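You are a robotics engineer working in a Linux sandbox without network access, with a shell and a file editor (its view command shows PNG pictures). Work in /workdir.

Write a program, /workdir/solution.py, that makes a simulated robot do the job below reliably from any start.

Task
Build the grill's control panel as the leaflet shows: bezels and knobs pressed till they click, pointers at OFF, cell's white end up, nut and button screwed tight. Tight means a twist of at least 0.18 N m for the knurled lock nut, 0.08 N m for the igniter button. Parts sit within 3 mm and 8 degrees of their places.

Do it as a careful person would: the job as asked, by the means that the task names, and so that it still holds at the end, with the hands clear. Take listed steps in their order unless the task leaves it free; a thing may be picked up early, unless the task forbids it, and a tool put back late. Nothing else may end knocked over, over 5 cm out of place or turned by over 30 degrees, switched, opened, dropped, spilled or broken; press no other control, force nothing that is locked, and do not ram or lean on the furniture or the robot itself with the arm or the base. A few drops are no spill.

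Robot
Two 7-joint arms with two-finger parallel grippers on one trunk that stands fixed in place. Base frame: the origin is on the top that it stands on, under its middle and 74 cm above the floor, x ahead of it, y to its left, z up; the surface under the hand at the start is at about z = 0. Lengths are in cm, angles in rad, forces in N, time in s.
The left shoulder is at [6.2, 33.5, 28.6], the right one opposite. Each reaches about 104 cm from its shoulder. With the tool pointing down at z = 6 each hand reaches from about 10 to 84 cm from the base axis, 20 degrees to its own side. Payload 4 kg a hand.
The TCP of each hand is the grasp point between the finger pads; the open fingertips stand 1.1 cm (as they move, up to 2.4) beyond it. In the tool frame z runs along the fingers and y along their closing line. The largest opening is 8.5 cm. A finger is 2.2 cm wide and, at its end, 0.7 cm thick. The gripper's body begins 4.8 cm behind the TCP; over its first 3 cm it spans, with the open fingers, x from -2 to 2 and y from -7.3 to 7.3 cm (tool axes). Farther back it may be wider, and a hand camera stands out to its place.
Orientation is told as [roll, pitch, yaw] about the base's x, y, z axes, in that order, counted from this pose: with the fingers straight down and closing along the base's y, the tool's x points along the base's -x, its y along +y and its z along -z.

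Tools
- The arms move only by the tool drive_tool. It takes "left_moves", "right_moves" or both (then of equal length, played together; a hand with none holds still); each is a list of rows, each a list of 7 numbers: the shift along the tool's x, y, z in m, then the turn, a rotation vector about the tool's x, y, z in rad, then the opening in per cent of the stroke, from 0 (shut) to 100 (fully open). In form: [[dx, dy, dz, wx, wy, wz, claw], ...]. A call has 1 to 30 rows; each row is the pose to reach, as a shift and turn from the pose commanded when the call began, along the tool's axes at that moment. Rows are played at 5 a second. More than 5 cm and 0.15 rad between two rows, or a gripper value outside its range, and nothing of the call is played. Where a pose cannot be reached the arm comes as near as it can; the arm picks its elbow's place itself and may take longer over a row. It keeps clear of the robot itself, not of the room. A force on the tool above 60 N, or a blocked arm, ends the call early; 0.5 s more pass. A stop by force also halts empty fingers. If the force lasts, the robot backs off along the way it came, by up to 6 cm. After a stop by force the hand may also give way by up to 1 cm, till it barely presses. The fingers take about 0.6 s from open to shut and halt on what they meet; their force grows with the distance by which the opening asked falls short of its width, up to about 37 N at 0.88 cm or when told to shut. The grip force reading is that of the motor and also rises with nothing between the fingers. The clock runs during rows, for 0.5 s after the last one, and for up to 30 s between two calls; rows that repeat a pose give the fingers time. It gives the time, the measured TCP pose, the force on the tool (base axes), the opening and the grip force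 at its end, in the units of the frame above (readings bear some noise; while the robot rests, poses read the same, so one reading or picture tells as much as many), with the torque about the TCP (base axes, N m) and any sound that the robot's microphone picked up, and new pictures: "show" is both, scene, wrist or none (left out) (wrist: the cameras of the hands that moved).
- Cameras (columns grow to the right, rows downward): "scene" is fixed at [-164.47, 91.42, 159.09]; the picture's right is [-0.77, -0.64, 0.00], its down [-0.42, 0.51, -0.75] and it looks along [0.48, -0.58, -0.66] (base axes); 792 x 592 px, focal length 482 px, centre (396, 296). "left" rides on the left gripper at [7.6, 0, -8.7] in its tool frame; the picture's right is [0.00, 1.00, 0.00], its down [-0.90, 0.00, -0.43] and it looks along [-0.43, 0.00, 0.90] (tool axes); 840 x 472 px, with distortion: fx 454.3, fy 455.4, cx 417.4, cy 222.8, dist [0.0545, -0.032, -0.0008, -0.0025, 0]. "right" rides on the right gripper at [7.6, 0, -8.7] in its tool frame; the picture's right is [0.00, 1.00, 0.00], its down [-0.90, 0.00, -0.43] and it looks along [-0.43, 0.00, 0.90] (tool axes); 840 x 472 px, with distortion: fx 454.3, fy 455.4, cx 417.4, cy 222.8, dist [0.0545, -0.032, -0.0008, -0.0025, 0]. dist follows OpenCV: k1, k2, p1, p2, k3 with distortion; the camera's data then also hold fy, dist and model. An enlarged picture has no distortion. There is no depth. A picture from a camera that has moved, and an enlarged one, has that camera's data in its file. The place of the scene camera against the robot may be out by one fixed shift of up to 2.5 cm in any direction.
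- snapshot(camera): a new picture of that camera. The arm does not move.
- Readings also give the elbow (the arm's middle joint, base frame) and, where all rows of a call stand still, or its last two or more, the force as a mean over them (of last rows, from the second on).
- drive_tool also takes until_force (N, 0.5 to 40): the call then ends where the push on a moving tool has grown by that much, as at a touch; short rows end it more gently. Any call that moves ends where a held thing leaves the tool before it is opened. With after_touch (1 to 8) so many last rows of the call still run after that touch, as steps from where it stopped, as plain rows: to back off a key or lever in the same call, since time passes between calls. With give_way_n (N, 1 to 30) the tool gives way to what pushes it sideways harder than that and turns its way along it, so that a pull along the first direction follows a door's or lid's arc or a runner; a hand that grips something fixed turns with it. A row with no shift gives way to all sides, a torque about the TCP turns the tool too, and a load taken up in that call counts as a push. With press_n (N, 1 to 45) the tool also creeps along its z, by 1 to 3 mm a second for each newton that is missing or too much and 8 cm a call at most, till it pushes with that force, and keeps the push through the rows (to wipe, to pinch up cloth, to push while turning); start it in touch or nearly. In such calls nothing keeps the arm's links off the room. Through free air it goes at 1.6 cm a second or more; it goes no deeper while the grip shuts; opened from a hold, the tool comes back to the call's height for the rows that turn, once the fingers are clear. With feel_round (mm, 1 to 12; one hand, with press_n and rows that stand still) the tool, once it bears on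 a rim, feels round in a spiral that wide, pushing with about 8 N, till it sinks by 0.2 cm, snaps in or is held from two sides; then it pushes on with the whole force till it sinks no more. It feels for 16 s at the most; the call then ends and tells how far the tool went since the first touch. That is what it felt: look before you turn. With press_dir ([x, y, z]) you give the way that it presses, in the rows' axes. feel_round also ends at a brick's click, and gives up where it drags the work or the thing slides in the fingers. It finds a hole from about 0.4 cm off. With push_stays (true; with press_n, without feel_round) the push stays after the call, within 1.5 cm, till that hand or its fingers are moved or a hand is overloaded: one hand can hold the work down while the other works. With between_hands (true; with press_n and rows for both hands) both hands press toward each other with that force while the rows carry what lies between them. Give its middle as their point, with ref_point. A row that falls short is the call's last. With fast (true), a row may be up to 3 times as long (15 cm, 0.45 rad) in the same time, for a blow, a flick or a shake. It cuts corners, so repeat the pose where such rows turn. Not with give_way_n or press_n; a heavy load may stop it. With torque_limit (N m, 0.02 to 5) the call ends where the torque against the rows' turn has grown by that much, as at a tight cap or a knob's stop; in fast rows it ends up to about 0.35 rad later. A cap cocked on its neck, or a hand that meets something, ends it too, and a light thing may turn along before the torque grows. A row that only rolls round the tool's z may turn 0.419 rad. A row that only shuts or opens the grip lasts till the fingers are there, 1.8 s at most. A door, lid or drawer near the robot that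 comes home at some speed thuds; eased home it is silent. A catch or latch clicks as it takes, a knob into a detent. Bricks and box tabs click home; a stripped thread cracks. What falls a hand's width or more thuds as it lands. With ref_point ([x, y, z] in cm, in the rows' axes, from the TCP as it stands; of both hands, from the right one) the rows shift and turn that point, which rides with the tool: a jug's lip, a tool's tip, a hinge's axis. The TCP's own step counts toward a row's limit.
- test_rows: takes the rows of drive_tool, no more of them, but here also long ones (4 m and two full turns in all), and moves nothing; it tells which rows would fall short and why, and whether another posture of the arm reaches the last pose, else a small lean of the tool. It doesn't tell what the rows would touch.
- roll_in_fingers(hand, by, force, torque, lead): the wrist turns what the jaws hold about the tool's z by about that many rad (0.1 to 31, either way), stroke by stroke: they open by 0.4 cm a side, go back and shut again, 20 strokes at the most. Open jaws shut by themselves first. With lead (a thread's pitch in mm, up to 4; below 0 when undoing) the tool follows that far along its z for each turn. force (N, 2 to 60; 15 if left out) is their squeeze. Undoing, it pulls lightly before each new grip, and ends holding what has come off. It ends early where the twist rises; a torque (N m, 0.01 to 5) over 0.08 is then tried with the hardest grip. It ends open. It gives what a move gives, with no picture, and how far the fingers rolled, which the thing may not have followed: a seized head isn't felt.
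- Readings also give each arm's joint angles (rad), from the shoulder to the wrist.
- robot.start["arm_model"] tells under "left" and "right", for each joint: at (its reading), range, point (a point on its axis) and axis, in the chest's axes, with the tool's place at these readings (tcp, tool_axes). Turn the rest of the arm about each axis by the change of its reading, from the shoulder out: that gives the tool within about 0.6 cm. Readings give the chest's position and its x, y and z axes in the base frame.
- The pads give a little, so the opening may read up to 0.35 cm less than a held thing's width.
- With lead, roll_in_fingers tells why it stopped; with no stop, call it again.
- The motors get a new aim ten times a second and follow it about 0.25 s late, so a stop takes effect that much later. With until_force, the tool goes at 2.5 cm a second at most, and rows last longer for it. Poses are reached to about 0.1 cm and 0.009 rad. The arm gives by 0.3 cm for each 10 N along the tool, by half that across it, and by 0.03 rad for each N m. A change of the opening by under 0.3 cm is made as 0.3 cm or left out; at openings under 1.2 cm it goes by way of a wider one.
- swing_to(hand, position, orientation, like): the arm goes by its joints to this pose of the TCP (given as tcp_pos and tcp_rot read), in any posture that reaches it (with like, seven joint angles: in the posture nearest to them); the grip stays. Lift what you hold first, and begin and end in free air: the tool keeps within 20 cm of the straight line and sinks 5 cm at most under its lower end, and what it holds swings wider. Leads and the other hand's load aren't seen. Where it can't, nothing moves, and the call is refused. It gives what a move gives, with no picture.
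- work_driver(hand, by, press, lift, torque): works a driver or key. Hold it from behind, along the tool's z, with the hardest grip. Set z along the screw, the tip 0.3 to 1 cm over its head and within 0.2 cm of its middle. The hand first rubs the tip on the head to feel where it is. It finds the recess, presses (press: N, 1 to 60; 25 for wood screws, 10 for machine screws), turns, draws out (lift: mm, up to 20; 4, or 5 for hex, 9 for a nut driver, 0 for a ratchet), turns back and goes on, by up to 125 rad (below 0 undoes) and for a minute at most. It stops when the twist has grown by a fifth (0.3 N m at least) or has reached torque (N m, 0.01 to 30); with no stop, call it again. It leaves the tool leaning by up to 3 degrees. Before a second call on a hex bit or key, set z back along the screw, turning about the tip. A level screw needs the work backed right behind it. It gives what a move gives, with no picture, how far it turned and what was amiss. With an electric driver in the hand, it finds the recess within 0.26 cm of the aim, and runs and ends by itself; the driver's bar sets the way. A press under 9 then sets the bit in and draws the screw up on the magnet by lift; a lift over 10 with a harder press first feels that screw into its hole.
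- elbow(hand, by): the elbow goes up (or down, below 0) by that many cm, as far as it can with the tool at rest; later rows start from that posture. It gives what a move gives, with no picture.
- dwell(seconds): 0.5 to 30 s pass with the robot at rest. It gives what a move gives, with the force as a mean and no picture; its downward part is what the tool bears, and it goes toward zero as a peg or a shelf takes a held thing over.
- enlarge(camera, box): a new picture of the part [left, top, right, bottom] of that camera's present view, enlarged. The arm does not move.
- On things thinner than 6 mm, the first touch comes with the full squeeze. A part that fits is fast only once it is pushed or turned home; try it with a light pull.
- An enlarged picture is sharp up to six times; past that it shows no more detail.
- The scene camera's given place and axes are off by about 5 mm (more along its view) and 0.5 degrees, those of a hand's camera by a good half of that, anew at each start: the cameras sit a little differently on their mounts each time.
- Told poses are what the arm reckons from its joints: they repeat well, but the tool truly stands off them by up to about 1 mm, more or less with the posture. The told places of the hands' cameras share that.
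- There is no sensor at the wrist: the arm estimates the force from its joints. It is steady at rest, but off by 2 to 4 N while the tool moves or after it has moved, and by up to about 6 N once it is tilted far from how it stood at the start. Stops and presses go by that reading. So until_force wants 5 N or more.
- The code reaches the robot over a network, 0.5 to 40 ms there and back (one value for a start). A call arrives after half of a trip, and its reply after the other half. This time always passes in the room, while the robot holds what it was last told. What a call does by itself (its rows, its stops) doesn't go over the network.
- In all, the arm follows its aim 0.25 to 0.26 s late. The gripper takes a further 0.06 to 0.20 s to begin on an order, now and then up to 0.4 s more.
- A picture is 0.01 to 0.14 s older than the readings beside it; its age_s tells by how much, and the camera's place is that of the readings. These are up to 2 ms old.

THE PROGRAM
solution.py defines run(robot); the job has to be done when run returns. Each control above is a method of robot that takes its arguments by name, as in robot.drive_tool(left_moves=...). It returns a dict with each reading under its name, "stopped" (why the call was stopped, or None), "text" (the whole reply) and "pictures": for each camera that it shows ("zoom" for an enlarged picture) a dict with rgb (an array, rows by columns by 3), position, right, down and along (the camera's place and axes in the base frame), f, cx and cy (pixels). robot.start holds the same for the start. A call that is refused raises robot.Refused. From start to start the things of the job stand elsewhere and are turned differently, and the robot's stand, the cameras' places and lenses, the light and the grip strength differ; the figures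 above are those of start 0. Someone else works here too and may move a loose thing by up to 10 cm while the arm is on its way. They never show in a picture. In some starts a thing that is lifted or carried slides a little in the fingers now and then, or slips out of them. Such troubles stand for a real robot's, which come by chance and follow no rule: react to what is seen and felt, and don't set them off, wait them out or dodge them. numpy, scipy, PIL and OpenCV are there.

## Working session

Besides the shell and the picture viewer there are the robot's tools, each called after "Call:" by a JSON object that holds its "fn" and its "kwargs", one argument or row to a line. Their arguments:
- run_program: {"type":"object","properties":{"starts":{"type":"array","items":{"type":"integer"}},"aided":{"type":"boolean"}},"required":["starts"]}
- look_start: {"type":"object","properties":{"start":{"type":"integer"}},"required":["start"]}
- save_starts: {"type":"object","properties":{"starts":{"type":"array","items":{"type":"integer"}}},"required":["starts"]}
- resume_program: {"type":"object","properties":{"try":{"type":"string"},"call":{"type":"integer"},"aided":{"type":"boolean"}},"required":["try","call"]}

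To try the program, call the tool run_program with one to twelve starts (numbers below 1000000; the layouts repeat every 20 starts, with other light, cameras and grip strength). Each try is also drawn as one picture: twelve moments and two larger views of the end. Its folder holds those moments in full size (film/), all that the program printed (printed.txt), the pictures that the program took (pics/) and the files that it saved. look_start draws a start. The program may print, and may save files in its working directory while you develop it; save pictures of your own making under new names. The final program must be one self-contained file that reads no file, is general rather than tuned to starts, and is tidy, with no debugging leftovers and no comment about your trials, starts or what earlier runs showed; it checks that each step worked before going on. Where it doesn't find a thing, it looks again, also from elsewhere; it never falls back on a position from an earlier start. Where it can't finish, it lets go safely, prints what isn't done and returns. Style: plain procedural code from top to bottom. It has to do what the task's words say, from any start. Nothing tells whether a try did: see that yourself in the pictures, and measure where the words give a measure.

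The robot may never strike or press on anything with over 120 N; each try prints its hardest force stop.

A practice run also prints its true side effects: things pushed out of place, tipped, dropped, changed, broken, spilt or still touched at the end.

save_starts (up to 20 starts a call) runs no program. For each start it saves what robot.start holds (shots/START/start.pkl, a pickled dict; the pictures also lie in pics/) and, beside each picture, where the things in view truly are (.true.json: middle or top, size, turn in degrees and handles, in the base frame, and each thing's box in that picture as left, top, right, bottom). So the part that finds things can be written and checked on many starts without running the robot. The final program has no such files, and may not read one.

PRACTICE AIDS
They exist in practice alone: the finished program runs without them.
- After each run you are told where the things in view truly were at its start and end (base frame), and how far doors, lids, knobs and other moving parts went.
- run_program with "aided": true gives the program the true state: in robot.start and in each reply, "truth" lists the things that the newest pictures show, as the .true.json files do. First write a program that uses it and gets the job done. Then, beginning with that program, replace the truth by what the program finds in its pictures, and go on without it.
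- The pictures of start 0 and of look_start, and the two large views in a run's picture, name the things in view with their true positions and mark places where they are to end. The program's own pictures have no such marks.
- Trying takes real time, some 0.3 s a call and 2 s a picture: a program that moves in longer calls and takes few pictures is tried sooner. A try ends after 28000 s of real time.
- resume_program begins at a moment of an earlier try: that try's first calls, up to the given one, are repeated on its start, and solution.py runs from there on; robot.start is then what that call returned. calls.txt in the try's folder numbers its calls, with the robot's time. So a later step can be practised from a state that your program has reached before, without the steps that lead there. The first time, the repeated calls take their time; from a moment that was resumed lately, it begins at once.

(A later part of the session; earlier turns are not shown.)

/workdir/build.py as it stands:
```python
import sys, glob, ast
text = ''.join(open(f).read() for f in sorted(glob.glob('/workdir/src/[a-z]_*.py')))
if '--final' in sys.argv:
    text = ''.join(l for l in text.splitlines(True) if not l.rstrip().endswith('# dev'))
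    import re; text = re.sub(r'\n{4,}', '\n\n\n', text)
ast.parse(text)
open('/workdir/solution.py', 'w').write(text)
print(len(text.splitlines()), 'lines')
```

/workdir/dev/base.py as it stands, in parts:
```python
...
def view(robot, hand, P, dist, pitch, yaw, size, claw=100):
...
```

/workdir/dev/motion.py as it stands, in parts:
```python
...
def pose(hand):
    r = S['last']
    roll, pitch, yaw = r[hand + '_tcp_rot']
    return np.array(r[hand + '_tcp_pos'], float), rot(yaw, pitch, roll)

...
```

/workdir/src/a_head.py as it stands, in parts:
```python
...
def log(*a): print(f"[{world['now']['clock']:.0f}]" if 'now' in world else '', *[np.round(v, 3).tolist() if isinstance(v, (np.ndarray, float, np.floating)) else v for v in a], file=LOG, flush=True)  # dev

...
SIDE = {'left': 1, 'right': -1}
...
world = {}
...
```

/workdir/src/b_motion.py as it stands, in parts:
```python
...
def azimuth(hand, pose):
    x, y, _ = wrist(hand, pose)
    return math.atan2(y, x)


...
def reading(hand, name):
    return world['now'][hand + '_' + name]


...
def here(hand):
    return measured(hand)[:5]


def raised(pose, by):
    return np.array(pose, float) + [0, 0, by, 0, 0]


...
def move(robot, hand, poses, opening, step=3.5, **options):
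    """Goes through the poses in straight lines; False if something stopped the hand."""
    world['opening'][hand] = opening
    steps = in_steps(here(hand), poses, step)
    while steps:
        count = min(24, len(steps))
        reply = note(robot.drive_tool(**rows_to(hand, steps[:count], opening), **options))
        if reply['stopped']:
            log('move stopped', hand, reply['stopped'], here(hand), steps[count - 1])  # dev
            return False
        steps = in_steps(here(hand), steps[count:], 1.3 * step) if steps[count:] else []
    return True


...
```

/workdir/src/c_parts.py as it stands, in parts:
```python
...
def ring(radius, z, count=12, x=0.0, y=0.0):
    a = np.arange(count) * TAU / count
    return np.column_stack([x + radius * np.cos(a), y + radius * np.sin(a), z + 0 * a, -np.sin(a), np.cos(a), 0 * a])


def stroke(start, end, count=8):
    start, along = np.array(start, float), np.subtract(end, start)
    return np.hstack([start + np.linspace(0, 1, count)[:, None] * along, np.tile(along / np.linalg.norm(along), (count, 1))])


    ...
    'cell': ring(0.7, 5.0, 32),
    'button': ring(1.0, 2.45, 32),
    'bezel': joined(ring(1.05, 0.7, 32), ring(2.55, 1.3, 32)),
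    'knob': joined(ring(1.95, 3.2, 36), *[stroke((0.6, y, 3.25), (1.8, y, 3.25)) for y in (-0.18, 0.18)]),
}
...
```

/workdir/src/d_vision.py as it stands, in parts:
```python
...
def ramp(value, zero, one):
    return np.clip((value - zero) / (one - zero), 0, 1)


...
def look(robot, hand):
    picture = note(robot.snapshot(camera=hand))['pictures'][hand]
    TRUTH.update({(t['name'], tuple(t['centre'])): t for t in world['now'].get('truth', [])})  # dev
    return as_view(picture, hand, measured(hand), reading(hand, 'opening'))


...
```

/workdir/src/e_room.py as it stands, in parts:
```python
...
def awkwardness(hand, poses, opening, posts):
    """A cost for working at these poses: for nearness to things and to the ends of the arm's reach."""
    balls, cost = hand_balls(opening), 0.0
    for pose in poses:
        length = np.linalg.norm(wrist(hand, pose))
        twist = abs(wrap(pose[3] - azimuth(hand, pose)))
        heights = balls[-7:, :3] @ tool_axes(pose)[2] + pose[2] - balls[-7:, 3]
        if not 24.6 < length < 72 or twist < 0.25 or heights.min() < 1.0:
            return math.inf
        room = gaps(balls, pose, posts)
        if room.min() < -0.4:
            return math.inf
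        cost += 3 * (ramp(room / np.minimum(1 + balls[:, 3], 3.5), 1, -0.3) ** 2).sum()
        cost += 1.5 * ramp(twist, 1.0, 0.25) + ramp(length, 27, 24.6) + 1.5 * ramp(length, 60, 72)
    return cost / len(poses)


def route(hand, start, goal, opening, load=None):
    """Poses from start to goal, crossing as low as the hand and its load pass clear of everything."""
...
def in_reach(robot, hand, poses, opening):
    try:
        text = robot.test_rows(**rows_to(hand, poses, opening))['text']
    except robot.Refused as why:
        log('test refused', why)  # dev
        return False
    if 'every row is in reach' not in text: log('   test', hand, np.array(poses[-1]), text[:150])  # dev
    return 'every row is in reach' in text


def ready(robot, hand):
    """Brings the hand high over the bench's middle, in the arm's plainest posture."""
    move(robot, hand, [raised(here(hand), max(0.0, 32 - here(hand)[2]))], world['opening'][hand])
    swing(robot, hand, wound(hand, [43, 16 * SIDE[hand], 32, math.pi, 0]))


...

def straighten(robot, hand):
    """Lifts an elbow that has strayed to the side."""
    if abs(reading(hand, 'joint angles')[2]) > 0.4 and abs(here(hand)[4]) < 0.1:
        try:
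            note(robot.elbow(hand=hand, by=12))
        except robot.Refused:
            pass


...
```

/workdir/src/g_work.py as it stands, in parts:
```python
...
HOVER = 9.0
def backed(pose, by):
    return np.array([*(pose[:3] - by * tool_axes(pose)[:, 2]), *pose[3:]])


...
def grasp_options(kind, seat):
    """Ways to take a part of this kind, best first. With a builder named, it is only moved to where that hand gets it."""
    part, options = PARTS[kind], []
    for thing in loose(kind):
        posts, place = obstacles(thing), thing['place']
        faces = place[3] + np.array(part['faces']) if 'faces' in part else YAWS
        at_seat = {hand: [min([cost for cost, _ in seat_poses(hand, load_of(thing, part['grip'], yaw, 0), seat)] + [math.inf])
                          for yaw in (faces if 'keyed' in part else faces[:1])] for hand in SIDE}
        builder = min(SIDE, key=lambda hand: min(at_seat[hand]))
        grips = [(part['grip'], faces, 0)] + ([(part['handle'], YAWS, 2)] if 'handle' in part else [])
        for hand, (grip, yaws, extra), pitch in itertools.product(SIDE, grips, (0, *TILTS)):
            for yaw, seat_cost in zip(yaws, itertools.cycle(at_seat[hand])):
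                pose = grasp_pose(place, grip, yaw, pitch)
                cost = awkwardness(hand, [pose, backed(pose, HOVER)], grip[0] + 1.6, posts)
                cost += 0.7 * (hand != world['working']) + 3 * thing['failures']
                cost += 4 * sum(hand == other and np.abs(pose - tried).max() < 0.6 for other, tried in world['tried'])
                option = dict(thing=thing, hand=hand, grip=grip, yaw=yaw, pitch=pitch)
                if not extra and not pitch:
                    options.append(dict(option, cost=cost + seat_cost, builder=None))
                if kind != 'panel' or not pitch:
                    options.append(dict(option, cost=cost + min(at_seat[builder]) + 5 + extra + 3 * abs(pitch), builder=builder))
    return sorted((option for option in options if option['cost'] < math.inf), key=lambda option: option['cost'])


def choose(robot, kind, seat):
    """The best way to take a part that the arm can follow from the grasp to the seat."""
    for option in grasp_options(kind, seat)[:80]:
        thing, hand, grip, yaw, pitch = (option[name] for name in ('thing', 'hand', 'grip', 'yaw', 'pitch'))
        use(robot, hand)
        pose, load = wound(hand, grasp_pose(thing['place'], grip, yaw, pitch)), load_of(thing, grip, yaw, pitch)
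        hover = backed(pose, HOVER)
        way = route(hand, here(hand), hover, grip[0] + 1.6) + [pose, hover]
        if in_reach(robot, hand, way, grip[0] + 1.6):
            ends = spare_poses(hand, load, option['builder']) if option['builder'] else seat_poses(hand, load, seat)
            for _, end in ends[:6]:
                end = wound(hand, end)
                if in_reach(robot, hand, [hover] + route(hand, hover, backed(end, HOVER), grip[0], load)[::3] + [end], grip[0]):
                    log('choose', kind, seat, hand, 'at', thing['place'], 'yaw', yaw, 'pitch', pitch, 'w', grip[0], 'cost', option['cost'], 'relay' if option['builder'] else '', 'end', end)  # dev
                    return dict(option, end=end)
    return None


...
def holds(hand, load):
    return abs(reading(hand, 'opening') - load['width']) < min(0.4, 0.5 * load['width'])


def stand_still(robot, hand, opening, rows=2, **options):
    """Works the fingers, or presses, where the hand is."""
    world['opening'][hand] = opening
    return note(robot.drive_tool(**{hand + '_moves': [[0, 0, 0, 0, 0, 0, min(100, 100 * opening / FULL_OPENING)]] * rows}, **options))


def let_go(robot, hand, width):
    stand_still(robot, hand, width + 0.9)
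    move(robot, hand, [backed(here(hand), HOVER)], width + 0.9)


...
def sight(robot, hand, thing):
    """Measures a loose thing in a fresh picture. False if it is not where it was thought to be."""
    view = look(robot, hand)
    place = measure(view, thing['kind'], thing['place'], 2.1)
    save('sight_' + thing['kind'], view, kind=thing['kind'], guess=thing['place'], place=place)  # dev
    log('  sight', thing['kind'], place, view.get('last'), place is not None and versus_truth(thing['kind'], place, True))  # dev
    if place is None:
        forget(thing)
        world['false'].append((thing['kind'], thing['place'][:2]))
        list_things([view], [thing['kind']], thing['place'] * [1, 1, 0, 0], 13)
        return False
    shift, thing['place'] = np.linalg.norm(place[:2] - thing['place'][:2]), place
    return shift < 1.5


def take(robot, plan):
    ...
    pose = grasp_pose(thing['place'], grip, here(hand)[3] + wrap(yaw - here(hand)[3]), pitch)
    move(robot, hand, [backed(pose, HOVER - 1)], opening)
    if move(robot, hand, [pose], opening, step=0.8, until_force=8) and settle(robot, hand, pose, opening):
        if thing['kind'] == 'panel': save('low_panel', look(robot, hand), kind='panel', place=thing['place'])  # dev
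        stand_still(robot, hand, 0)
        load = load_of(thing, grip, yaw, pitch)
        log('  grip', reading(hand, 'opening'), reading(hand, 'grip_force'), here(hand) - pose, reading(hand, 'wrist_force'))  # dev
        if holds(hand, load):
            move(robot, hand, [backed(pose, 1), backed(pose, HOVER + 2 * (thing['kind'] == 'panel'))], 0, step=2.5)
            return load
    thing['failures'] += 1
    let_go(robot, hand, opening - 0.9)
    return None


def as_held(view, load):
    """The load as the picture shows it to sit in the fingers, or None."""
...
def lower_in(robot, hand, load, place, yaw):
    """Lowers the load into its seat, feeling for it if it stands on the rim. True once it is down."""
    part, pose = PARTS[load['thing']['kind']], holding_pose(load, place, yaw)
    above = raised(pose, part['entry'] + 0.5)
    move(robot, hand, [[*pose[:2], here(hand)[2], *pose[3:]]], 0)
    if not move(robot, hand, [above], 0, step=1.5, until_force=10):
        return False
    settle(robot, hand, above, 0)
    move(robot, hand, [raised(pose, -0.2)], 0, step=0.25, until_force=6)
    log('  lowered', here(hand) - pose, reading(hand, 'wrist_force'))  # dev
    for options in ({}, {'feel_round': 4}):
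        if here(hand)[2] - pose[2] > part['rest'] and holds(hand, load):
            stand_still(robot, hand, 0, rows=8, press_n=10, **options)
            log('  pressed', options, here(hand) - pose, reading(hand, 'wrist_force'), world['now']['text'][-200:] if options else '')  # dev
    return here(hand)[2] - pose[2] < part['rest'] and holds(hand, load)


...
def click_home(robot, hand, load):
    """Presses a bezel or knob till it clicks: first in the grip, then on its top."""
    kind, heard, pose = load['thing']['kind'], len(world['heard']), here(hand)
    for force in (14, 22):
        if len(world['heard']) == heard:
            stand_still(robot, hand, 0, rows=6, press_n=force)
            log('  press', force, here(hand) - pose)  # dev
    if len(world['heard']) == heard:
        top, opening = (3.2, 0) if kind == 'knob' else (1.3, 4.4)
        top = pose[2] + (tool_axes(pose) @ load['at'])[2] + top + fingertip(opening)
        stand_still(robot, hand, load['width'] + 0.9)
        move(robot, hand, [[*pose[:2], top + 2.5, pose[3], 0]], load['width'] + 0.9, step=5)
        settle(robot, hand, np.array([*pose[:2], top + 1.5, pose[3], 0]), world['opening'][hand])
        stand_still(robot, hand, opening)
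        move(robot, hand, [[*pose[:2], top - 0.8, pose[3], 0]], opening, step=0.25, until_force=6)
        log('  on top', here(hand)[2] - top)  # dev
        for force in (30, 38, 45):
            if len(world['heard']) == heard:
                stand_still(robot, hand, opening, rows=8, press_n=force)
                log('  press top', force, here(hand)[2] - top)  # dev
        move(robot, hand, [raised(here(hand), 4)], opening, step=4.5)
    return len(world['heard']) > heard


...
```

View /tmp/o.png

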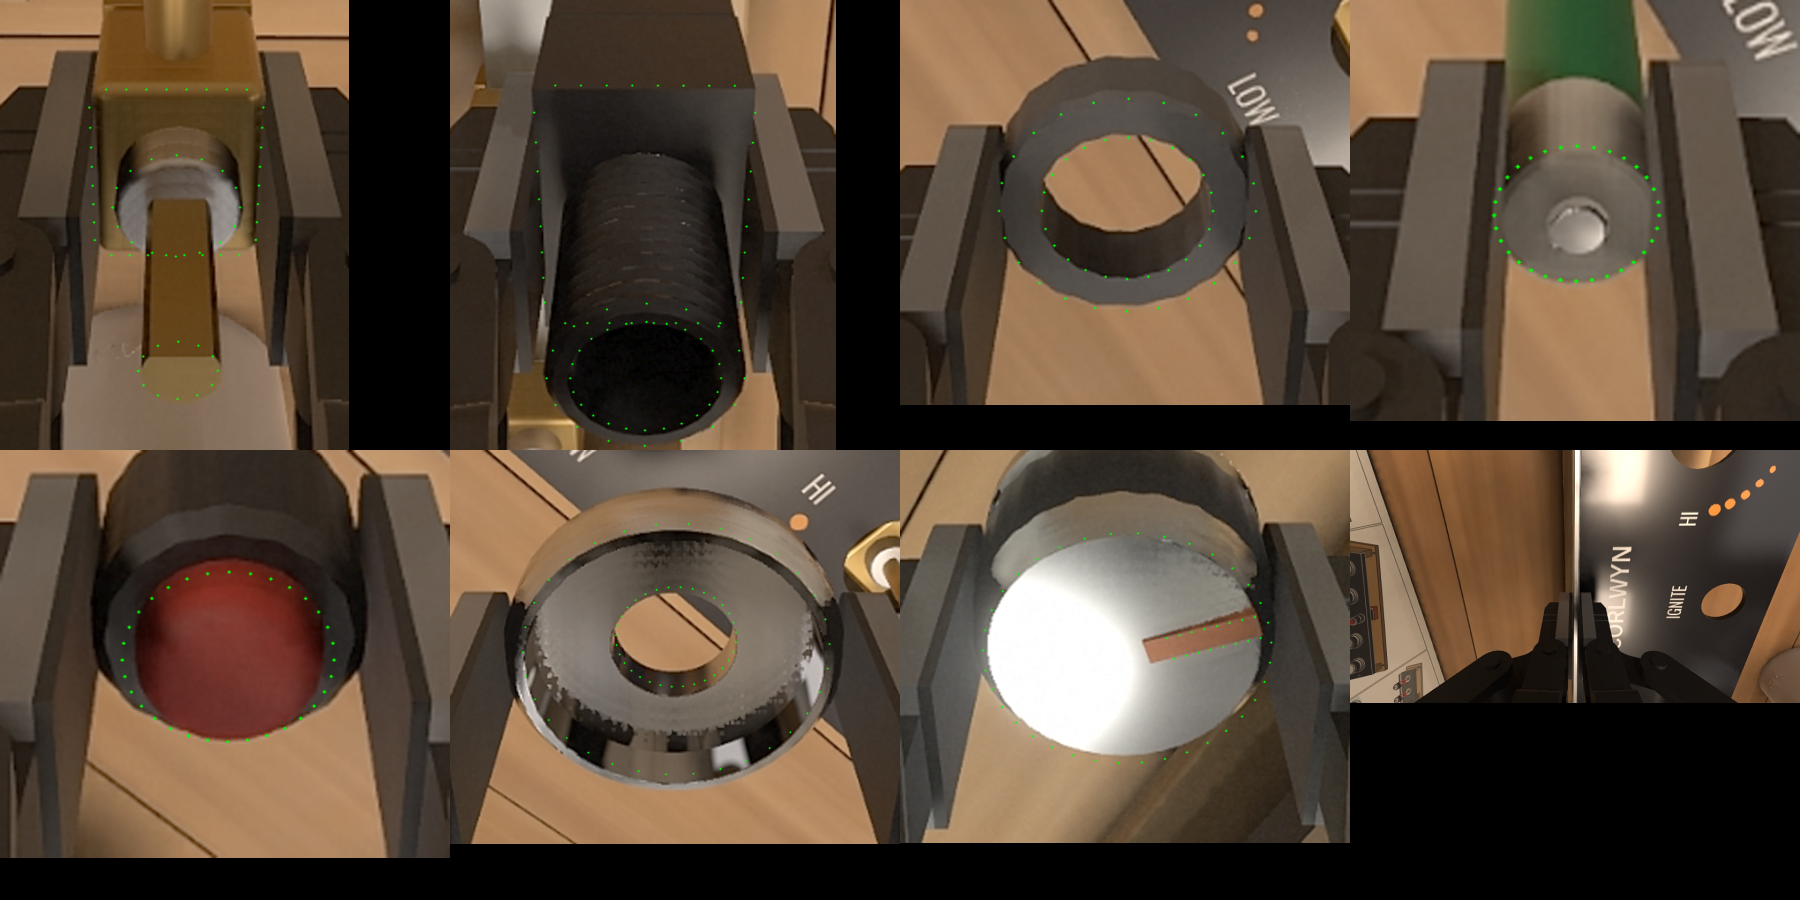

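```bash
cd /workdir; python3 - <<'EOF'
def sub(f,a,b):
    p='/workdir/src/'+f; s=open(p).read(); assert s.count(a)==1,(f,a,s.count(a)); open(p,'w').write(s.replace(a,b))
sub('c_parts.py',"ring(1.95, 3.2, 36), *[stroke((0.6, y, 3.25), (1.8, y, 3.25)) for y in (-0.18, 0.18)]","ring(1.85, 3.2, 36), *[stroke((0.5, y, 3.23), (1.7, y, 3.23)) for y in (-0.17, 0.17)]")
sub('c_parts.py',"ring(1.0, 2.45, 32)","ring(0.93, 2.42, 32)")
sub('b_motion.py',"            log('move stopped', hand, reply['stopped'], here(hand), steps[count - 1])  # dev","            if options.get('until_force') != 6 or 'as was asked' not in reply['stopped']: log('  STOP', hand, reply['stopped'][:90], here(hand), steps[count - 1])  # dev")
sub('e_room.py',"log('   test', hand, np.array(poses[-1]), text[:150])","log('   test', hand, np.array(poses[-1]), text.split('(', 1)[-1][:70])")
sub('e_room.py',"+ 1.5 * ramp(length, 60, 72)","+ 4 * ramp(length, 57, 72)\n        cost += 3 * ramp(-SIDE[hand] * azimuth(hand, pose), 1.1, 1.7)")
sub('e_room.py',"    straighten(robot, hand)\n    return","    straighten(robot, hand)\n    if np.abs(np.array(reading(hand, 'joint angles'))[[2, 4]]).max() > 0.6: log('   posture', hand, here(hand), reading(hand, 'joint angles'))  # dev\n    return")
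sub('e_room.py',"            return False\n        ready(robot, hand)\n","            return False\n        log('   via ready', reading(hand, 'joint angles'))  # dev\n        ready(robot, hand)\n")
sub('g_work.py',"0.7 * (hand != world['working'])","0.3 * (hand != world['working'])")
sub('g_work.py',"[hover] + route(hand, hover, backed(end, HOVER), grip[0], load)[::3] + [end]","way + route(hand, hover, backed(end, HOVER), grip[0], load) + [end]")
sub('g_work.py',", world['now']['text'][-200:] if options else '')",", (world['now']['stopped'] or '')[28:90])")
sub('g_work.py',"place, view.get('last'), place","place, np.array(view.get('last', (0, 0))[:2]), place")
sub('g_work.py',"    stand_still(robot, hand, width + 0.9)\n","    stand_still(robot, hand, width + 0.9)\n")
sub('g_work.py',"        move(robot, hand, [raised(here(hand), 4)], opening, step=4.5)\n","        for _ in range(2):\n            move(robot, hand, [[*pose[:2], top + 3, pose[3], 0]], opening, step=5)\n")
sub('g_work.py',"            move(robot, hand, [backed(pose, 1), backed(pose, HOVER + 2 * (thing['kind'] == 'panel'))], 0, step=2.5)\n","            move(robot, hand, [backed(pose, 1), backed(pose, HOVER + 2 * (thing['kind'] == 'panel'))], 0, step=2.5)\n            if holds(hand, load): as_held(look(robot, hand), load)  # dev\n")
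EOF
python3 build.py
```

```text
1181 lines
```

Call:
{"fn": "run_program", "kwargs": {
  "starts": [1,2,3,4,5,6,7,8],
  "aided": true
}}

```text
start 1: the program ran to its end; ended at 1311 s after 807 calls; force stops 0; side effects: none; picture: runs/019_start1/film.png
truly, at the start (base frame, cm): control panel middle [45.3, 4.9, 1.7], turned -92.0 degrees; gas valve middle [50.9, 46.2, 3.2], turned 56.0 degrees; gas valve middle [14.0, 12.9, 3.2], turned -177.0 degrees; gas valve middle [6.9, 23.6, 3.2], turned 53.0 degrees; igniter module middle [30.3, 35.3, 3.7], turned 81.0 degrees; igniter cell middle [39.8, 55.0, 2.5], turned -161.0 degrees; control knob middle [18.5, -44.5, 1.6], turned -168.0 degrees; knob bezel middle [37.3, -28.6, 0.7], turned -76.0 degrees; control knob middle [25.8, -36.1, 1.6], turned -113.0 degrees; knob bezel middle [45.8, -25.9, 0.7], turned 176.0 degrees; control knob middle [41.4, -38.4, 1.6], turned -176.0 degrees; knob bezel middle [62.7, -25.2, 0.7], turned 168.0 degrees; control knob middle [59.1, -44.6, 1.6], turned 147.0 degrees; knurled lock nut middle [46.3, 33.6, 0.5], turned -3.0 degrees; igniter button middle [52.0, 52.5, 1.3], turned 75.0 degrees; kebab skewer middle [30.1, 61.6, 9.1], turned -90.0 degrees
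truly, at the end (base frame, cm): control panel middle [30.0, 4.0, 6.5], turned -90.0 degrees; gas valve middle [31.2, 22.6, 5.2], turned -89.0 degrees; knob bezel middle [30.0, 22.5, 6.6], turned -71.0 degrees; control knob middle [30.0, -14.5, 8.5], turned -101.0 degrees; knob bezel middle [30.0, 12.5, 6.6], turned 74.0 degrees; control knob middle [30.0, 22.6, 8.5], turned -77.0 degrees; knob bezel middle [30.0, -14.5, 6.6], turned -42.0 degrees; control knob middle [30.0, 12.5, 8.4], turned -90.0 degrees; kebab skewer middle [30.1, 61.6, 9.1], turned -90.0 degrees; rub tin middle [7.5, -65.5, 0.8], turned -6.0 degrees; smoking chips carton middle [21.5, -66.0, 0.8], turned 5.0 degrees

start 2: the program ran to its end; ended at 2787 s after 1555 calls; force stops 0; side effects: none; picture: runs/019_start2/film.png
truly, at the start (base frame, cm): control panel middle [45.2, -26.0, 1.7], turned -90.0 degrees; gas valve middle [10.3, 7.1, 3.2], turned 71.0 degrees; gas valve middle [21.5, 4.7, 3.2], turned 178.0 degrees; gas valve middle [58.4, 16.5, 3.2], turned -162.0 degrees; gas valve middle [7.7, -11.5, 3.2], turned 142.0 degrees; igniter module middle [47.5, 6.0, 3.7], turned -118.0 degrees; igniter cell middle [35.8, 16.2, 2.5], turned -94.0 degrees; knob bezel middle [8.0, -45.7, 0.7], turned -8.0 degrees; control knob middle [12.4, -72.1, 1.6], turned -126.0 degrees; knob bezel middle [27.7, -60.8, 0.7], turned -63.0 degrees; control knob middle [22.0, -72.2, 1.6], turned -123.0 degrees; knob bezel middle [37.5, -60.0, 0.7], turned 3.0 degrees; control knob middle [36.4, -67.2, 1.6], turned 174.0 degrees; knob bezel middle [48.4, -54.9, 0.7], turned -93.0 degrees; control knob middle [58.5, -64.8, 1.6], turned -26.0 degrees; knurled lock nut middle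 [59.1, 7.8, 0.5], turned -17.0 degrees
truly, at the end (base frame, cm): control panel middle [33.9, -29.6, 6.8], turned -78.0 degrees; gas valve middle [31.3, -34.5, 5.2], turned -90.0 degrees; gas valve middle [31.6, -5.5, 5.4], turned -81.0 degrees; gas valve middle [31.2, -17.5, 5.2], turned -90.0 degrees; gas valve middle [31.2, -44.6, 5.2], turned -90.0 degrees; igniter module middle [27.0, -26.0, 4.9], turned -90.0 degrees; knob bezel middle [8.0, -45.7, 0.7], turned -8.0 degrees; control knob middle [12.4, -72.1, 1.6], turned -126.0 degrees; knob bezel middle [27.7, -60.8, 0.7], turned -63.0 degrees; control knob middle [15.7, -75.4, 1.6], turned -5.0 degrees; knob bezel middle [34.8, -61.7, 0.7], turned 8.0 degrees; control knob middle [35.2, -67.7, 1.6], turned 125.0 degrees; knob bezel middle [39.8, -59.5, 0.7], turned -99.0 degrees; control knob middle [59.6, -84.0, 1.6], turned 3.0 degrees; kebab skewer middle [25.1, 36.1, 9.1], turned -90.0 degrees; kebab skewer middle [25.1, 31.4, 9.1], turned -90.0 degrees
Stopped: a panel would not go in
Not done: panel, nut, cell, button, bezel, bezel, bezel, bezel, knob, knob, knob, knob

start 3: the program ran to its end; ended at 1093 s after 635 calls; force stops 0; side effects: none; picture: runs/019_start3/film.png
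truly, at the start (base frame, cm): control panel middle [44.7, -6.0, 1.7], turned -88.0 degrees; gas valve middle [18.5, -16.1, 3.2], turned 108.0 degrees; gas valve middle [13.9, 12.6, 3.2], turned -54.0 degrees; gas valve middle [42.5, 24.6, 3.2], turned 66.0 degrees; gas valve middle [15.3, 4.8, 3.2], turned 111.0 degrees; igniter module middle [51.3, 25.6, 3.7], turned 87.0 degrees; igniter cell middle [55.1, 38.8, 2.5], turned -119.0 degrees; knob bezel middle [32.1, -40.8, 0.7], turned -61.0 degrees; knob bezel middle [44.3, -36.8, 0.7], turned -87.0 degrees; control knob middle [42.1, -52.1, 1.6], turned -106.0 degrees; knob bezel middle [64.8, -36.7, 0.7], turned 25.0 degrees; control knob middle [50.9, -47.4, 1.6], turned -57.0 degrees; knurled lock nut middle [57.8, 26.8, 0.5], turned 165.0 degrees; igniter button middle [38.0, 40.9, 1.3], turned 174.0 degrees; leaflet middle [63.9, -5.8, 13.3], turned -88.0 degrees; kebab skewer middle [30.1, 47.1, 9.1], turned -90.0 degrees
truly, at the end (base frame, cm): control panel middle [44.7, -6.0, 1.7], turned -88.0 degrees; gas valve middle [31.2, -14.5, 5.2], turned -90.0 degrees; gas valve middle [7.1, -2.3, 1.1], turned -75.0 degrees; igniter module middle [51.3, 25.6, 3.7], turned 87.0 degrees; igniter cell middle [55.1, 38.8, 2.5], turned -119.0 degrees; knob bezel middle [16.6, -25.2, 0.7], turned -159.0 degrees; control knob middle [14.6, -44.6, 1.6], turned -149.0 degrees; knob bezel middle [32.1, -40.8, 0.7], turned -61.0 degrees; control knob middle [29.1, -52.5, 1.6], turned -125.0 degrees; knob bezel middle [44.3, -36.8, 0.7], turned -87.0 degrees; control knob middle [42.1, -52.1, 1.6], turned -106.0 degrees; knob bezel middle [64.8, -36.7, 0.7], turned 25.0 degrees; control knob middle [50.9, -47.4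, 1.6], turned -57.0 degrees; knurled lock nut middle [57.8, 26.8, 0.5], turned 165.0 degrees; igniter button middle [38.0, 40.9, 1.3], turned 174.0 degrees; kebab skewer middle [25.1, 56.1, 9.1], turned -90.0 degrees
Stopped: a valve would not go in
Not done: valve, module, panel, nut, cell, button, bezel, bezel, bezel, bezel, knob, knob, knob, knob

start 4: the program ran to its end; ended at 1410 s after 882 calls; force stops 0; side effects: none; picture: runs/019_start4/film.png
truly, at the start (base frame, cm): control panel middle [44.2, -1.9, 1.7], turned -91.0 degrees; gas valve middle [41.5, 30.8, 3.2], turned 68.0 degrees; gas valve middle [15.3, 28.5, 3.2], turned -148.0 degrees; igniter module middle [62.6, 45.4, 3.7], turned -33.0 degrees; control knob middle [32.4, -42.9, 1.6], turned -149.0 degrees; knob bezel middle [41.2, -31.2, 0.7], turned -87.0 degrees; control knob middle [42.1, -40.0, 1.6], turned 91.0 degrees; knob bezel middle [53.8, -31.8, 0.7], turned -88.0 degrees; control knob middle [54.0, -48.2, 1.6], turned 76.0 degrees; knurled lock nut middle [52.8, 30.7, 0.5], turned -33.0 degrees; igniter button middle [45.2, 48.1, 1.3], turned 106.0 degrees; leaflet middle [63.0, 1.2, 13.3], turned -92.0 degrees; kebab skewer middle [30.1, 52.1, 9.1], turned -90.0 degrees; kebab skewer middle [25.1, 52.1, 9.1], turned -90.0 degrees; kebab skewer middle [30.1, 56.6, 9.1], turned -90.0 degrees; kebab skewer middle [25.1, 56.4, 9.1], turned -90.0 degrees
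truly, at the end (base frame, cm): control panel middle [30.0, -1.0, 6.5], turned -90.0 degrees; gas valve middle [31.2, -9.5, 5.2], turned -90.0 degrees; gas valve middle [31.2, 7.5, 5.2], turned -90.0 degrees; gas valve middle [31.2, 17.5, 5.2], turned -90.0 degrees; gas valve middle [31.2, -19.5, 5.2], turned -90.0 degrees; knob bezel middle [30.0, -9.5, 6.6], turned -93.0 degrees; control knob middle [30.0, -19.5, 8.4], turned -90.0 degrees; knob bezel middle [30.0, -19.5, 6.6], turned 37.0 degrees; knob bezel middle [30.0, 7.5, 6.6], turned 62.0 degrees; control knob middle [30.0, 17.5, 8.4], turned -90.0 degrees; knob bezel middle [30.0, 17.5, 6.6], turned 76.0 degrees; knurled lock nut middle [27.1, -1.0, 6.8], turned -45.0 degrees; igniter button middle [27.1, -1.0, 8.9], turned 64.0 degrees; kebab skewer middle [25.1, 61.1, 9.1], turned -90.0 degrees; kebab skewer middle [25.1, 56.4, 9.1], turned -90.0 degrees; kebab skewer middle [25.1, 52.1, 9.1], turned -90.0 degrees

start 5: the program ran to its end; ended at 1145 s after 644 calls; force stops 0; side effects: none; picture: runs/019_start5/film.png
truly, at the start (base frame, cm): control panel middle [45.4, 5.0, 1.7], turned -88.0 degrees; gas valve middle [11.2, 45.7, 3.2], turned 14.0 degrees; gas valve middle [29.7, 36.3, 3.2], turned -156.0 degrees; gas valve middle [17.7, 39.3, 3.2], turned 167.0 degrees; gas valve middle [7.7, 19.1, 3.2], turned -45.0 degrees; igniter module middle [15.1, 14.6, 3.7], turned 169.0 degrees; igniter cell middle [26.6, 41.9, 2.5], turned 66.0 degrees; knob bezel middle [5.7, -16.6, 0.7], turned -118.0 degrees; control knob middle [22.2, -38.5, 1.6], turned 61.0 degrees; control knob middle [35.3, -35.9, 1.6], turned -28.0 degrees; knob bezel middle [42.8, -26.4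, 0.7], turned 165.0 degrees; control knob middle [36.7, -43.7, 1.6], turned 54.0 degrees; knob bezel middle [59.5, -27.3, 0.7], turned -88.0 degrees; control knob middle [55.2, -45.3, 1.6], turned 86.0 degrees; knurled lock nut middle [58.8, 33.0, 0.5], turned 49.0 degrees; igniter button middle [57.1, 51.5, 1.3], turned -27.0 degrees
truly, at the end (base frame, cm): control panel middle [30.0, 4.0, 6.5], turned -90.0 degrees; gas valve middle [31.2, -14.5, 5.2], turned -90.0 degrees; control knob middle [22.2, -38.5, 1.6], turned 61.0 degrees; knob bezel middle [30.0, -4.5, 6.6], turned -38.0 degrees; control knob middle [35.3, -35.9, 1.6], turned -28.0 degrees; knob bezel middle [42.8, -26.4, 0.7], turned 165.0 degrees; control knob middle [36.7, -43.7, 1.6], turned 54.0 degrees; knob bezel middle [30.0, 22.5, 6.6], turned 61.0 degrees; control knob middle [55.2, -45.3, 1.6], turned 86.0 degrees; igniter button middle [27.1, 4.0, 8.9], turned 58.0 degrees; kebab skewer middle [25.1, 61.4, 9.1], turned -90.0 degrees; kebab skewer middle [25.1, 66.1, 9.1], turned -90.0 degrees; kebab skewer middle [25.1, 57.1, 9.1], turned -90.0 degrees; kebab skewer middle [30.1, 61.6, 9.1], turned -90.0 degrees; kebab skewer middle [30.1, 65.9, 9.1], turned -90.0 degrees; kebab skewer middle [30.1, 57.1, 9.1], turned -90.0 degrees
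Stopped: no hand gets at a bezel
Not done: bezel, knob, knob, knob, knob

start 6: the program ran to its end; ended at 1157 s after 666 calls; force stops 0; side effects: none; picture: runs/019_start6/film.png
truly, at the start (base frame, cm): control panel middle [45.7, -6.0, 1.7], turned -91.0 degrees; gas valve middle [43.5, 22.4, 3.2], turned 158.0 degrees; gas valve middle [66.9, 27.5, 3.2], turned -129.0 degrees; igniter module middle [58.6, 25.0, 3.7], turned -151.0 degrees; igniter cell middle [39.9, 36.2, 2.5], turned -19.0 degrees; knob bezel middle [18.8, -37.4, 0.7], turned -166.0 degrees; control knob middle [17.6, -54.8, 1.6], turned 17.0 degrees; knob bezel middle [30.0, -36.9, 0.7], turned 15.0 degrees; control knob middle [26.5, -48.8, 1.6], turned -117.0 degrees; knob bezel middle [38.9, -38.0, 0.7], turned 79.0 degrees; control knob middle [40.1, -47.5, 1.6], turned 99.0 degrees; knob bezel middle [60.2, -36.3, 0.7], turned -99.0 degrees; control knob middle [50.4, -46.0, 1.6], turned 54.0 degrees; knurled lock nut middle [51.5, 22.6, 0.5], turned -107.0 degrees; igniter button middle [48.9, 31.0, 1.3], turned -168.0 degrees; leaflet middle [63.9, -3.3, 13.3], turned -88.0 degrees
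truly, at the end (base frame, cm): control panel middle [30.0, -6.0, 6.5], turned -90.0 degrees; gas valve middle [31.2, 12.5, 5.2], turned -90.0 degrees; gas valve middle [31.2, 2.4, 5.2], turned -90.0 degrees; knob bezel middle [30.0, -24.5, 6.6], turned 88.0 degrees; control knob middle [30.0, -24.5, 8.4], turned -87.0 degrees; knob bezel middle [30.0, -14.5, 6.6], turned 90.0 degrees; control knob middle [30.0, -14.5, 8.4], turned -91.0 degrees; knob bezel middle [30.0, 12.5, 6.6], turned -116.0 degrees; control knob middle [30.0, 12.5, 8.4], turned -90.0 degrees; control knob middle [30.0, 2.5, 8.5], turned -100.0 degrees; knurled lock nut middle [27.1, -6.0, 6.8], turned -120.0 degrees; igniter button middle [27.1, -6.0, 8.9], turned 152.0 degrees; rub tin middle [7.5, -75.5, 0.8], turned -6.0 degrees; smoking chips carton middle [21.5, -76.0, 0.8], turned 5.0 degrees; spit handle middle [36.5, 64.0, 2.3], turned -90.0 degrees

start 7: the program ran to its end; ended at 1318 s after 802 calls; force stops 0; side effects: none; picture: runs/019_start7/film.png
truly, at the start (base frame, cm): control panel middle [45.3, -6.4, 1.7], turned -91.0 degrees; gas valve middle [43.4, 28.4, 3.2], turned -147.0 degrees; gas valve middle [68.8, 26.8, 3.2], turned -111.0 degrees; gas valve middle [18.4, 41.4, 3.2], turned 97.0 degrees; gas valve middle [20.0, 29.9, 3.2], turned -170.0 degrees; igniter module middle [63.1, 18.8, 3.7], turned 147.0 degrees; igniter cell middle [38.4, 29.4, 2.5], turned 57.0 degrees; knob bezel middle [21.6, -43.1, 0.7], turned 58.0 degrees; knob bezel middle [34.2, -37.1, 0.7], turned -103.0 degrees; control knob middle [34.9, -47.4, 1.6], turned -121.0 degrees; knob bezel middle [42.6, -35.6, 0.7], turned 102.0 degrees; control knob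 middle [42.6, -44.5, 1.6], turned 22.0 degrees; knob bezel middle [59.5, -34.6, 0.7], turned 97.0 degrees; control knob middle [59.1, -42.7, 1.6], turned -156.0 degrees; knurled lock nut middle [47.3, 40.4, 0.5], turned -117.0 degrees; igniter button middle [63.2, 32.4, 1.3], turned -113.0 degrees
truly, at the end (base frame, cm): control panel middle [30.0, -6.0, 6.5], turned -90.0 degrees; gas valve middle [31.2, 2.5, 5.2], turned -90.0 degrees; gas valve middle [31.2, -14.5, 5.2], turned -90.0 degrees; knob bezel middle [30.0, -24.5, 6.6], turned 58.0 degrees; knob bezel middle [30.0, -14.5, 6.6], turned -43.0 degrees; control knob middle [30.0, -14.4, 8.4], turned -90.0 degrees; knob bezel middle [30.1, 2.5, 6.6], turned -109.0 degrees; control knob middle [30.0, 2.5, 8.4], turned -89.0 degrees; control knob middle [30.0, -24.5, 8.4], turned -89.0 degrees; knurled lock nut middle [27.1, -6.0, 6.8], turned -142.0 degrees; igniter button middle [27.1, -6.0, 8.9], turned -127.0 degrees; kebab skewer middle [25.1, 56.1, 9.1], turned -90.0 degrees; kebab skewer middle [25.1, 51.4, 9.1], turned -90.0 degrees; kebab skewer middle [30.1, 55.9, 9.1], turned -90.0 degrees; kebab skewer middle [24.8, 47.2, 9.1], turned -108.0 degrees; kebab skewer middle [30.1, 51.6, 9.1], turned -90.0 degrees

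start 8: the program ran to its end; ended at 1273 s after 778 calls; force stops 0; side effects: none; picture: runs/019_start8/film.png
truly, at the start (base frame, cm): control panel middle [45.8, -1.2, 1.7], turned -90.0 degrees; gas valve middle [17.8, -0.4, 3.2], turned -1.0 degrees; gas valve middle [32.8, 38.4, 3.2], turned 111.0 degrees; igniter module middle [39.4, 30.7, 3.7], turned -7.0 degrees; igniter cell middle [55.4, 35.8, 2.5], turned 82.0 degrees; knob bezel middle [16.2, -35.2, 0.7], turned -102.0 degrees; control knob middle [26.5, -43.2, 1.6], turned -11.0 degrees; knob bezel middle [28.0, -33.5, 0.7], turned -61.0 degrees; control knob middle [35.8, -47.7, 1.6], turned -147.0 degrees; knob bezel middle [42.6, -31.3, 0.7], turned -60.0 degrees; control knob middle [47.5, -40.2, 1.6], turned 165.0 degrees; knob bezel middle [57.1, -34.4, 0.7], turned 158.0 degrees; control knob middle [56.2, -43.0, 1.6], turned -112.0 degrees; knurled lock nut middle [64.2, 25.2, 0.5], turned 127.0 degrees; igniter button middle [45.5, 28.5, 1.3], turned -55.0 degrees; kebab skewer middle [30.1, 52.1, 9.1], turned -90.0 degrees
truly, at the end (base frame, cm): control panel middle [30.0, -1.0, 6.5], turned -90.0 degrees; gas valve middle [31.2, -19.5, 5.2], turned -90.0 degrees; gas valve middle [31.2, 17.5, 5.2], turned -90.0 degrees; gas valve middle [31.2, 7.5, 5.2], turned -88.0 degrees; gas valve middle [31.2, -9.5, 5.2], turned -90.0 degrees; knob bezel middle [30.0, -19.5, 6.6], turned -162.0 degrees; control knob middle [30.0, -19.5, 8.4], turned -90.0 degrees; knob bezel middle [30.0, -9.5, 6.6], turned -47.0 degrees; control knob middle [30.0, 17.5, 8.4], turned -90.0 degrees; knob bezel middle [30.1, 17.5, 6.6], turned 15.0 degrees; control knob middle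 [30.0, 7.5, 8.5], turned -76.0 degrees; knurled lock nut middle [27.1, -1.0, 6.8], turned 28.0 degrees; igniter button middle [27.1, -1.0, 8.9], turned 151.0 degrees; rub tin middle [7.5, -70.5, 0.8], turned -6.0 degrees; smoking chips carton middle [21.5, -71.0, 0.8], turned 5.0 degrees
```

```bash
cd /workdir
for s in 1 2 3 4 5 6 7 8; do echo "== $s"; grep -a "STOP\|TROUBLE\|heard: [^s]\|via ready\|sight .* None\|refused\|  truth" runs/019_start$s/log.txt | cut -c1-190 | head -12; done
```

```text
== 1
[392]   TROUBLE True [29.85, -14.04, 15.86, 6.004, -0.002] []
[392]    via ready [1.735, 1.361, 1.904, 1.464, -1.384, 1.916, -3.063]
[1012]   STOP right stopped in row 1 (right hand): the held thing left the tool; the commanded pose is now the [30.12, -14.49, 11.24, 3.922, -0.002] [30.06, -14.45, 12.648, 3.92, 0.0]
[1247]    via ready [0.161, 0.405, 0.686, 2.133, -0.387, 0.728, -2.096]
== 2
[478]   TROUBLE True [34.29, -26.62, 18.84, -1.363, 0.046] []
[478]    via ready [0.986, 1.354, 2.321, 2.197, -0.915, 2.044, -3.063]
[479] swing refused right [43.0, -16.0, 32.0, 3.142, 0.0] it found no way there; nothing moved
[491]   sight panel None [0, 0] False
== 3
[232] heard: thud
[232]   STOP left stopped in row 18 (left hand): the held thing left the tool; the commanded pose is now the [23.49, 3.08, 14.11, 2.311, -0.005] [26.532, 2.563, 14.2, 3.027, -0.0]
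[232]   TROUBLE False [23.49, 3.08, 14.11, 2.311, -0.005] []
[233]   truth [([18.5, -16.1, 3.2], 108.0, 0), ([13.9, 12.6, 3.2], -54.0, 0), ([31.2, 12.5, 5.2], -90.0, 0), ([7.1, -2.2, 1.1], -75.0, 90)]
[396]   sight valve None [0.757, 0.27] False
[400]   sight valve None [0.696, 0.286] False
[760]   STOP right stopped in row 11 (right hand): the force on the tool changed by as much as was asked; the [8.78, -1.57, 4.46, 4.96, 0.003] [8.748, -1.646, 4.027, 4.957, 0.0]
[766]   sight valve None [0.756, 0.269] False
== 4
[400]    via ready [0.01, 0.805, 0.443, 1.244, -0.337, 1.166, -2.122]
[476]   sight nut None [0, 0] False
[487]   STOP left stopped in row 10 (left hand): the force on the tool changed by as much as was asked; the  [59.91, 25.97, 4.3, 4.973, -0.009] [59.937, 25.958, 2.606, 4.974, 0.0]
[650]   STOP left stopped in row 8 (left hand): the force on the tool changed by as much as was asked; the c [35.03, 53.21, 9.19, 2.876, -0.002] [35.001, 53.26, 6.306, 2.88, 0.0]
[658]   STOP left stopped in row 8 (left hand): the force on the tool changed by as much as was asked; the c [35.02, 53.3, 9.28, 3.665, 0.002] [35.008, 53.295, 6.306, 3.665, 0.0]
[891]   STOP right stopped in row 1 (right hand): the held thing left the tool; the commanded pose is now the [30.09, 17.39, 10.62, 3.918, -0.005] [30.06, 17.55, 12.548, 3.921, 0.0]
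[1290]   TROUBLE True [29.6, -19.0, 20.56, 3.293, 0.002] []
[1349]   TROUBLE True [29.91, -19.58, 20.78, 3.756, 0.004] []
== 5
[278]    via ready [0.942, -0.393, 2.553, 2.121, 0.333, 0.717, -1.758]
[280] swing refused left [43.0, 16.0, 32.0, 3.142, 0.0] it found no way there; nothing moved
[348]    via ready [-1.723, 0.45, 0.396, 2.025, -0.538, 0.934, 2.477]
[430]    via ready [-1.911, 1.096, -1.531, 2.229, 0.677, 1.269, 1.682]
[470]    via ready [-1.321, 0.365, 0.487, 2.114, -0.262, 0.724, -1.178]
[961]   sight bezel None [0, 0] False
[1090]   STOP left stopped in row 1 (left hand): the held thing left the tool; the commanded pose is now the  [29.74, 12.69, 11.45, 0.784, -0.004] [29.86, 12.58, 12.679, 0.784, 0.0]
[1135]   sight bezel None [0, 0] False
== 6
[227]    via ready [0.197, 0.845, 0.257, 1.15, -0.211, 1.171, -2.409]
[896]   STOP right stopped in row 1 (right hand): the held thing left the tool; the commanded pose is now the [30.03, -14.54, 11.5, 2.618, -0.002] [30.09, -14.56, 12.648, 2.617, 0.0]
[975]   STOP right stopped in row 1 (right hand): the held thing left the tool; the commanded pose is now the [30.1, -24.43, 11.6, 3.92, 0.0] [30.04, -24.46, 12.559, 3.921, 0.0]
[1039]    via ready [-0.127, 0.569, 0.234, 1.731, -0.159, 0.86, -1.93]
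[1123]    via ready [-0.456, 0.215, 0.749, 2.407, -0.265, 0.592, -1.723]
== 7
[253]    via ready [0.276, 0.902, 0.424, 1.065, -0.351, 1.239, -2.66]
[389]   STOP left stopped in row 2 (left hand): the force on the tool changed by as much as was asked; the c [24.67, 41.38, 11.41, 3.26, -0.501] [20.348, 41.664, 4.251, 3.258, -0.5]
[491]    via ready [0.211, 0.681, 0.298, 1.414, -0.557, 1.056, -1.553]
[1111]   STOP right stopped in row 1 (right hand): the held thing left the tool; the commanded pose is now the [29.93, -24.65, 11.63, 2.349, 0.002] [29.98, -24.58, 12.608, 2.347, 0.0]
== 8
[444]   STOP left stopped in row 4 (left hand): the force on the tool changed by as much as was asked; the c [64.24, 25.04, 8.92, 4.447, -0.007] [64.276, 25.096, 2.606, 4.451, 0.0]
[626]   sight button None [0, 0] False
[832]   STOP right stopped in row 1 (right hand): the held thing left the tool; the commanded pose is now the [29.98, 17.4, 10.67, 2.36, 0.002] [30.03, 17.45, 12.508, 2.358, 0.0]
[882]   STOP right stopped in row 1 (right hand): the held thing left the tool; the commanded pose is now the [30.1, 7.4, 11.02, 3.4, 0.002] [30.04, 7.51, 12.588, 3.4, 0.0]
[1036]   STOP right stopped in row 1 (right hand): the held thing left the tool; the commanded pose is now the [29.99, -19.63, 11.57, 2.353, 0.003] [30.0, -19.6, 12.628, 2.354, 0.0]
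```

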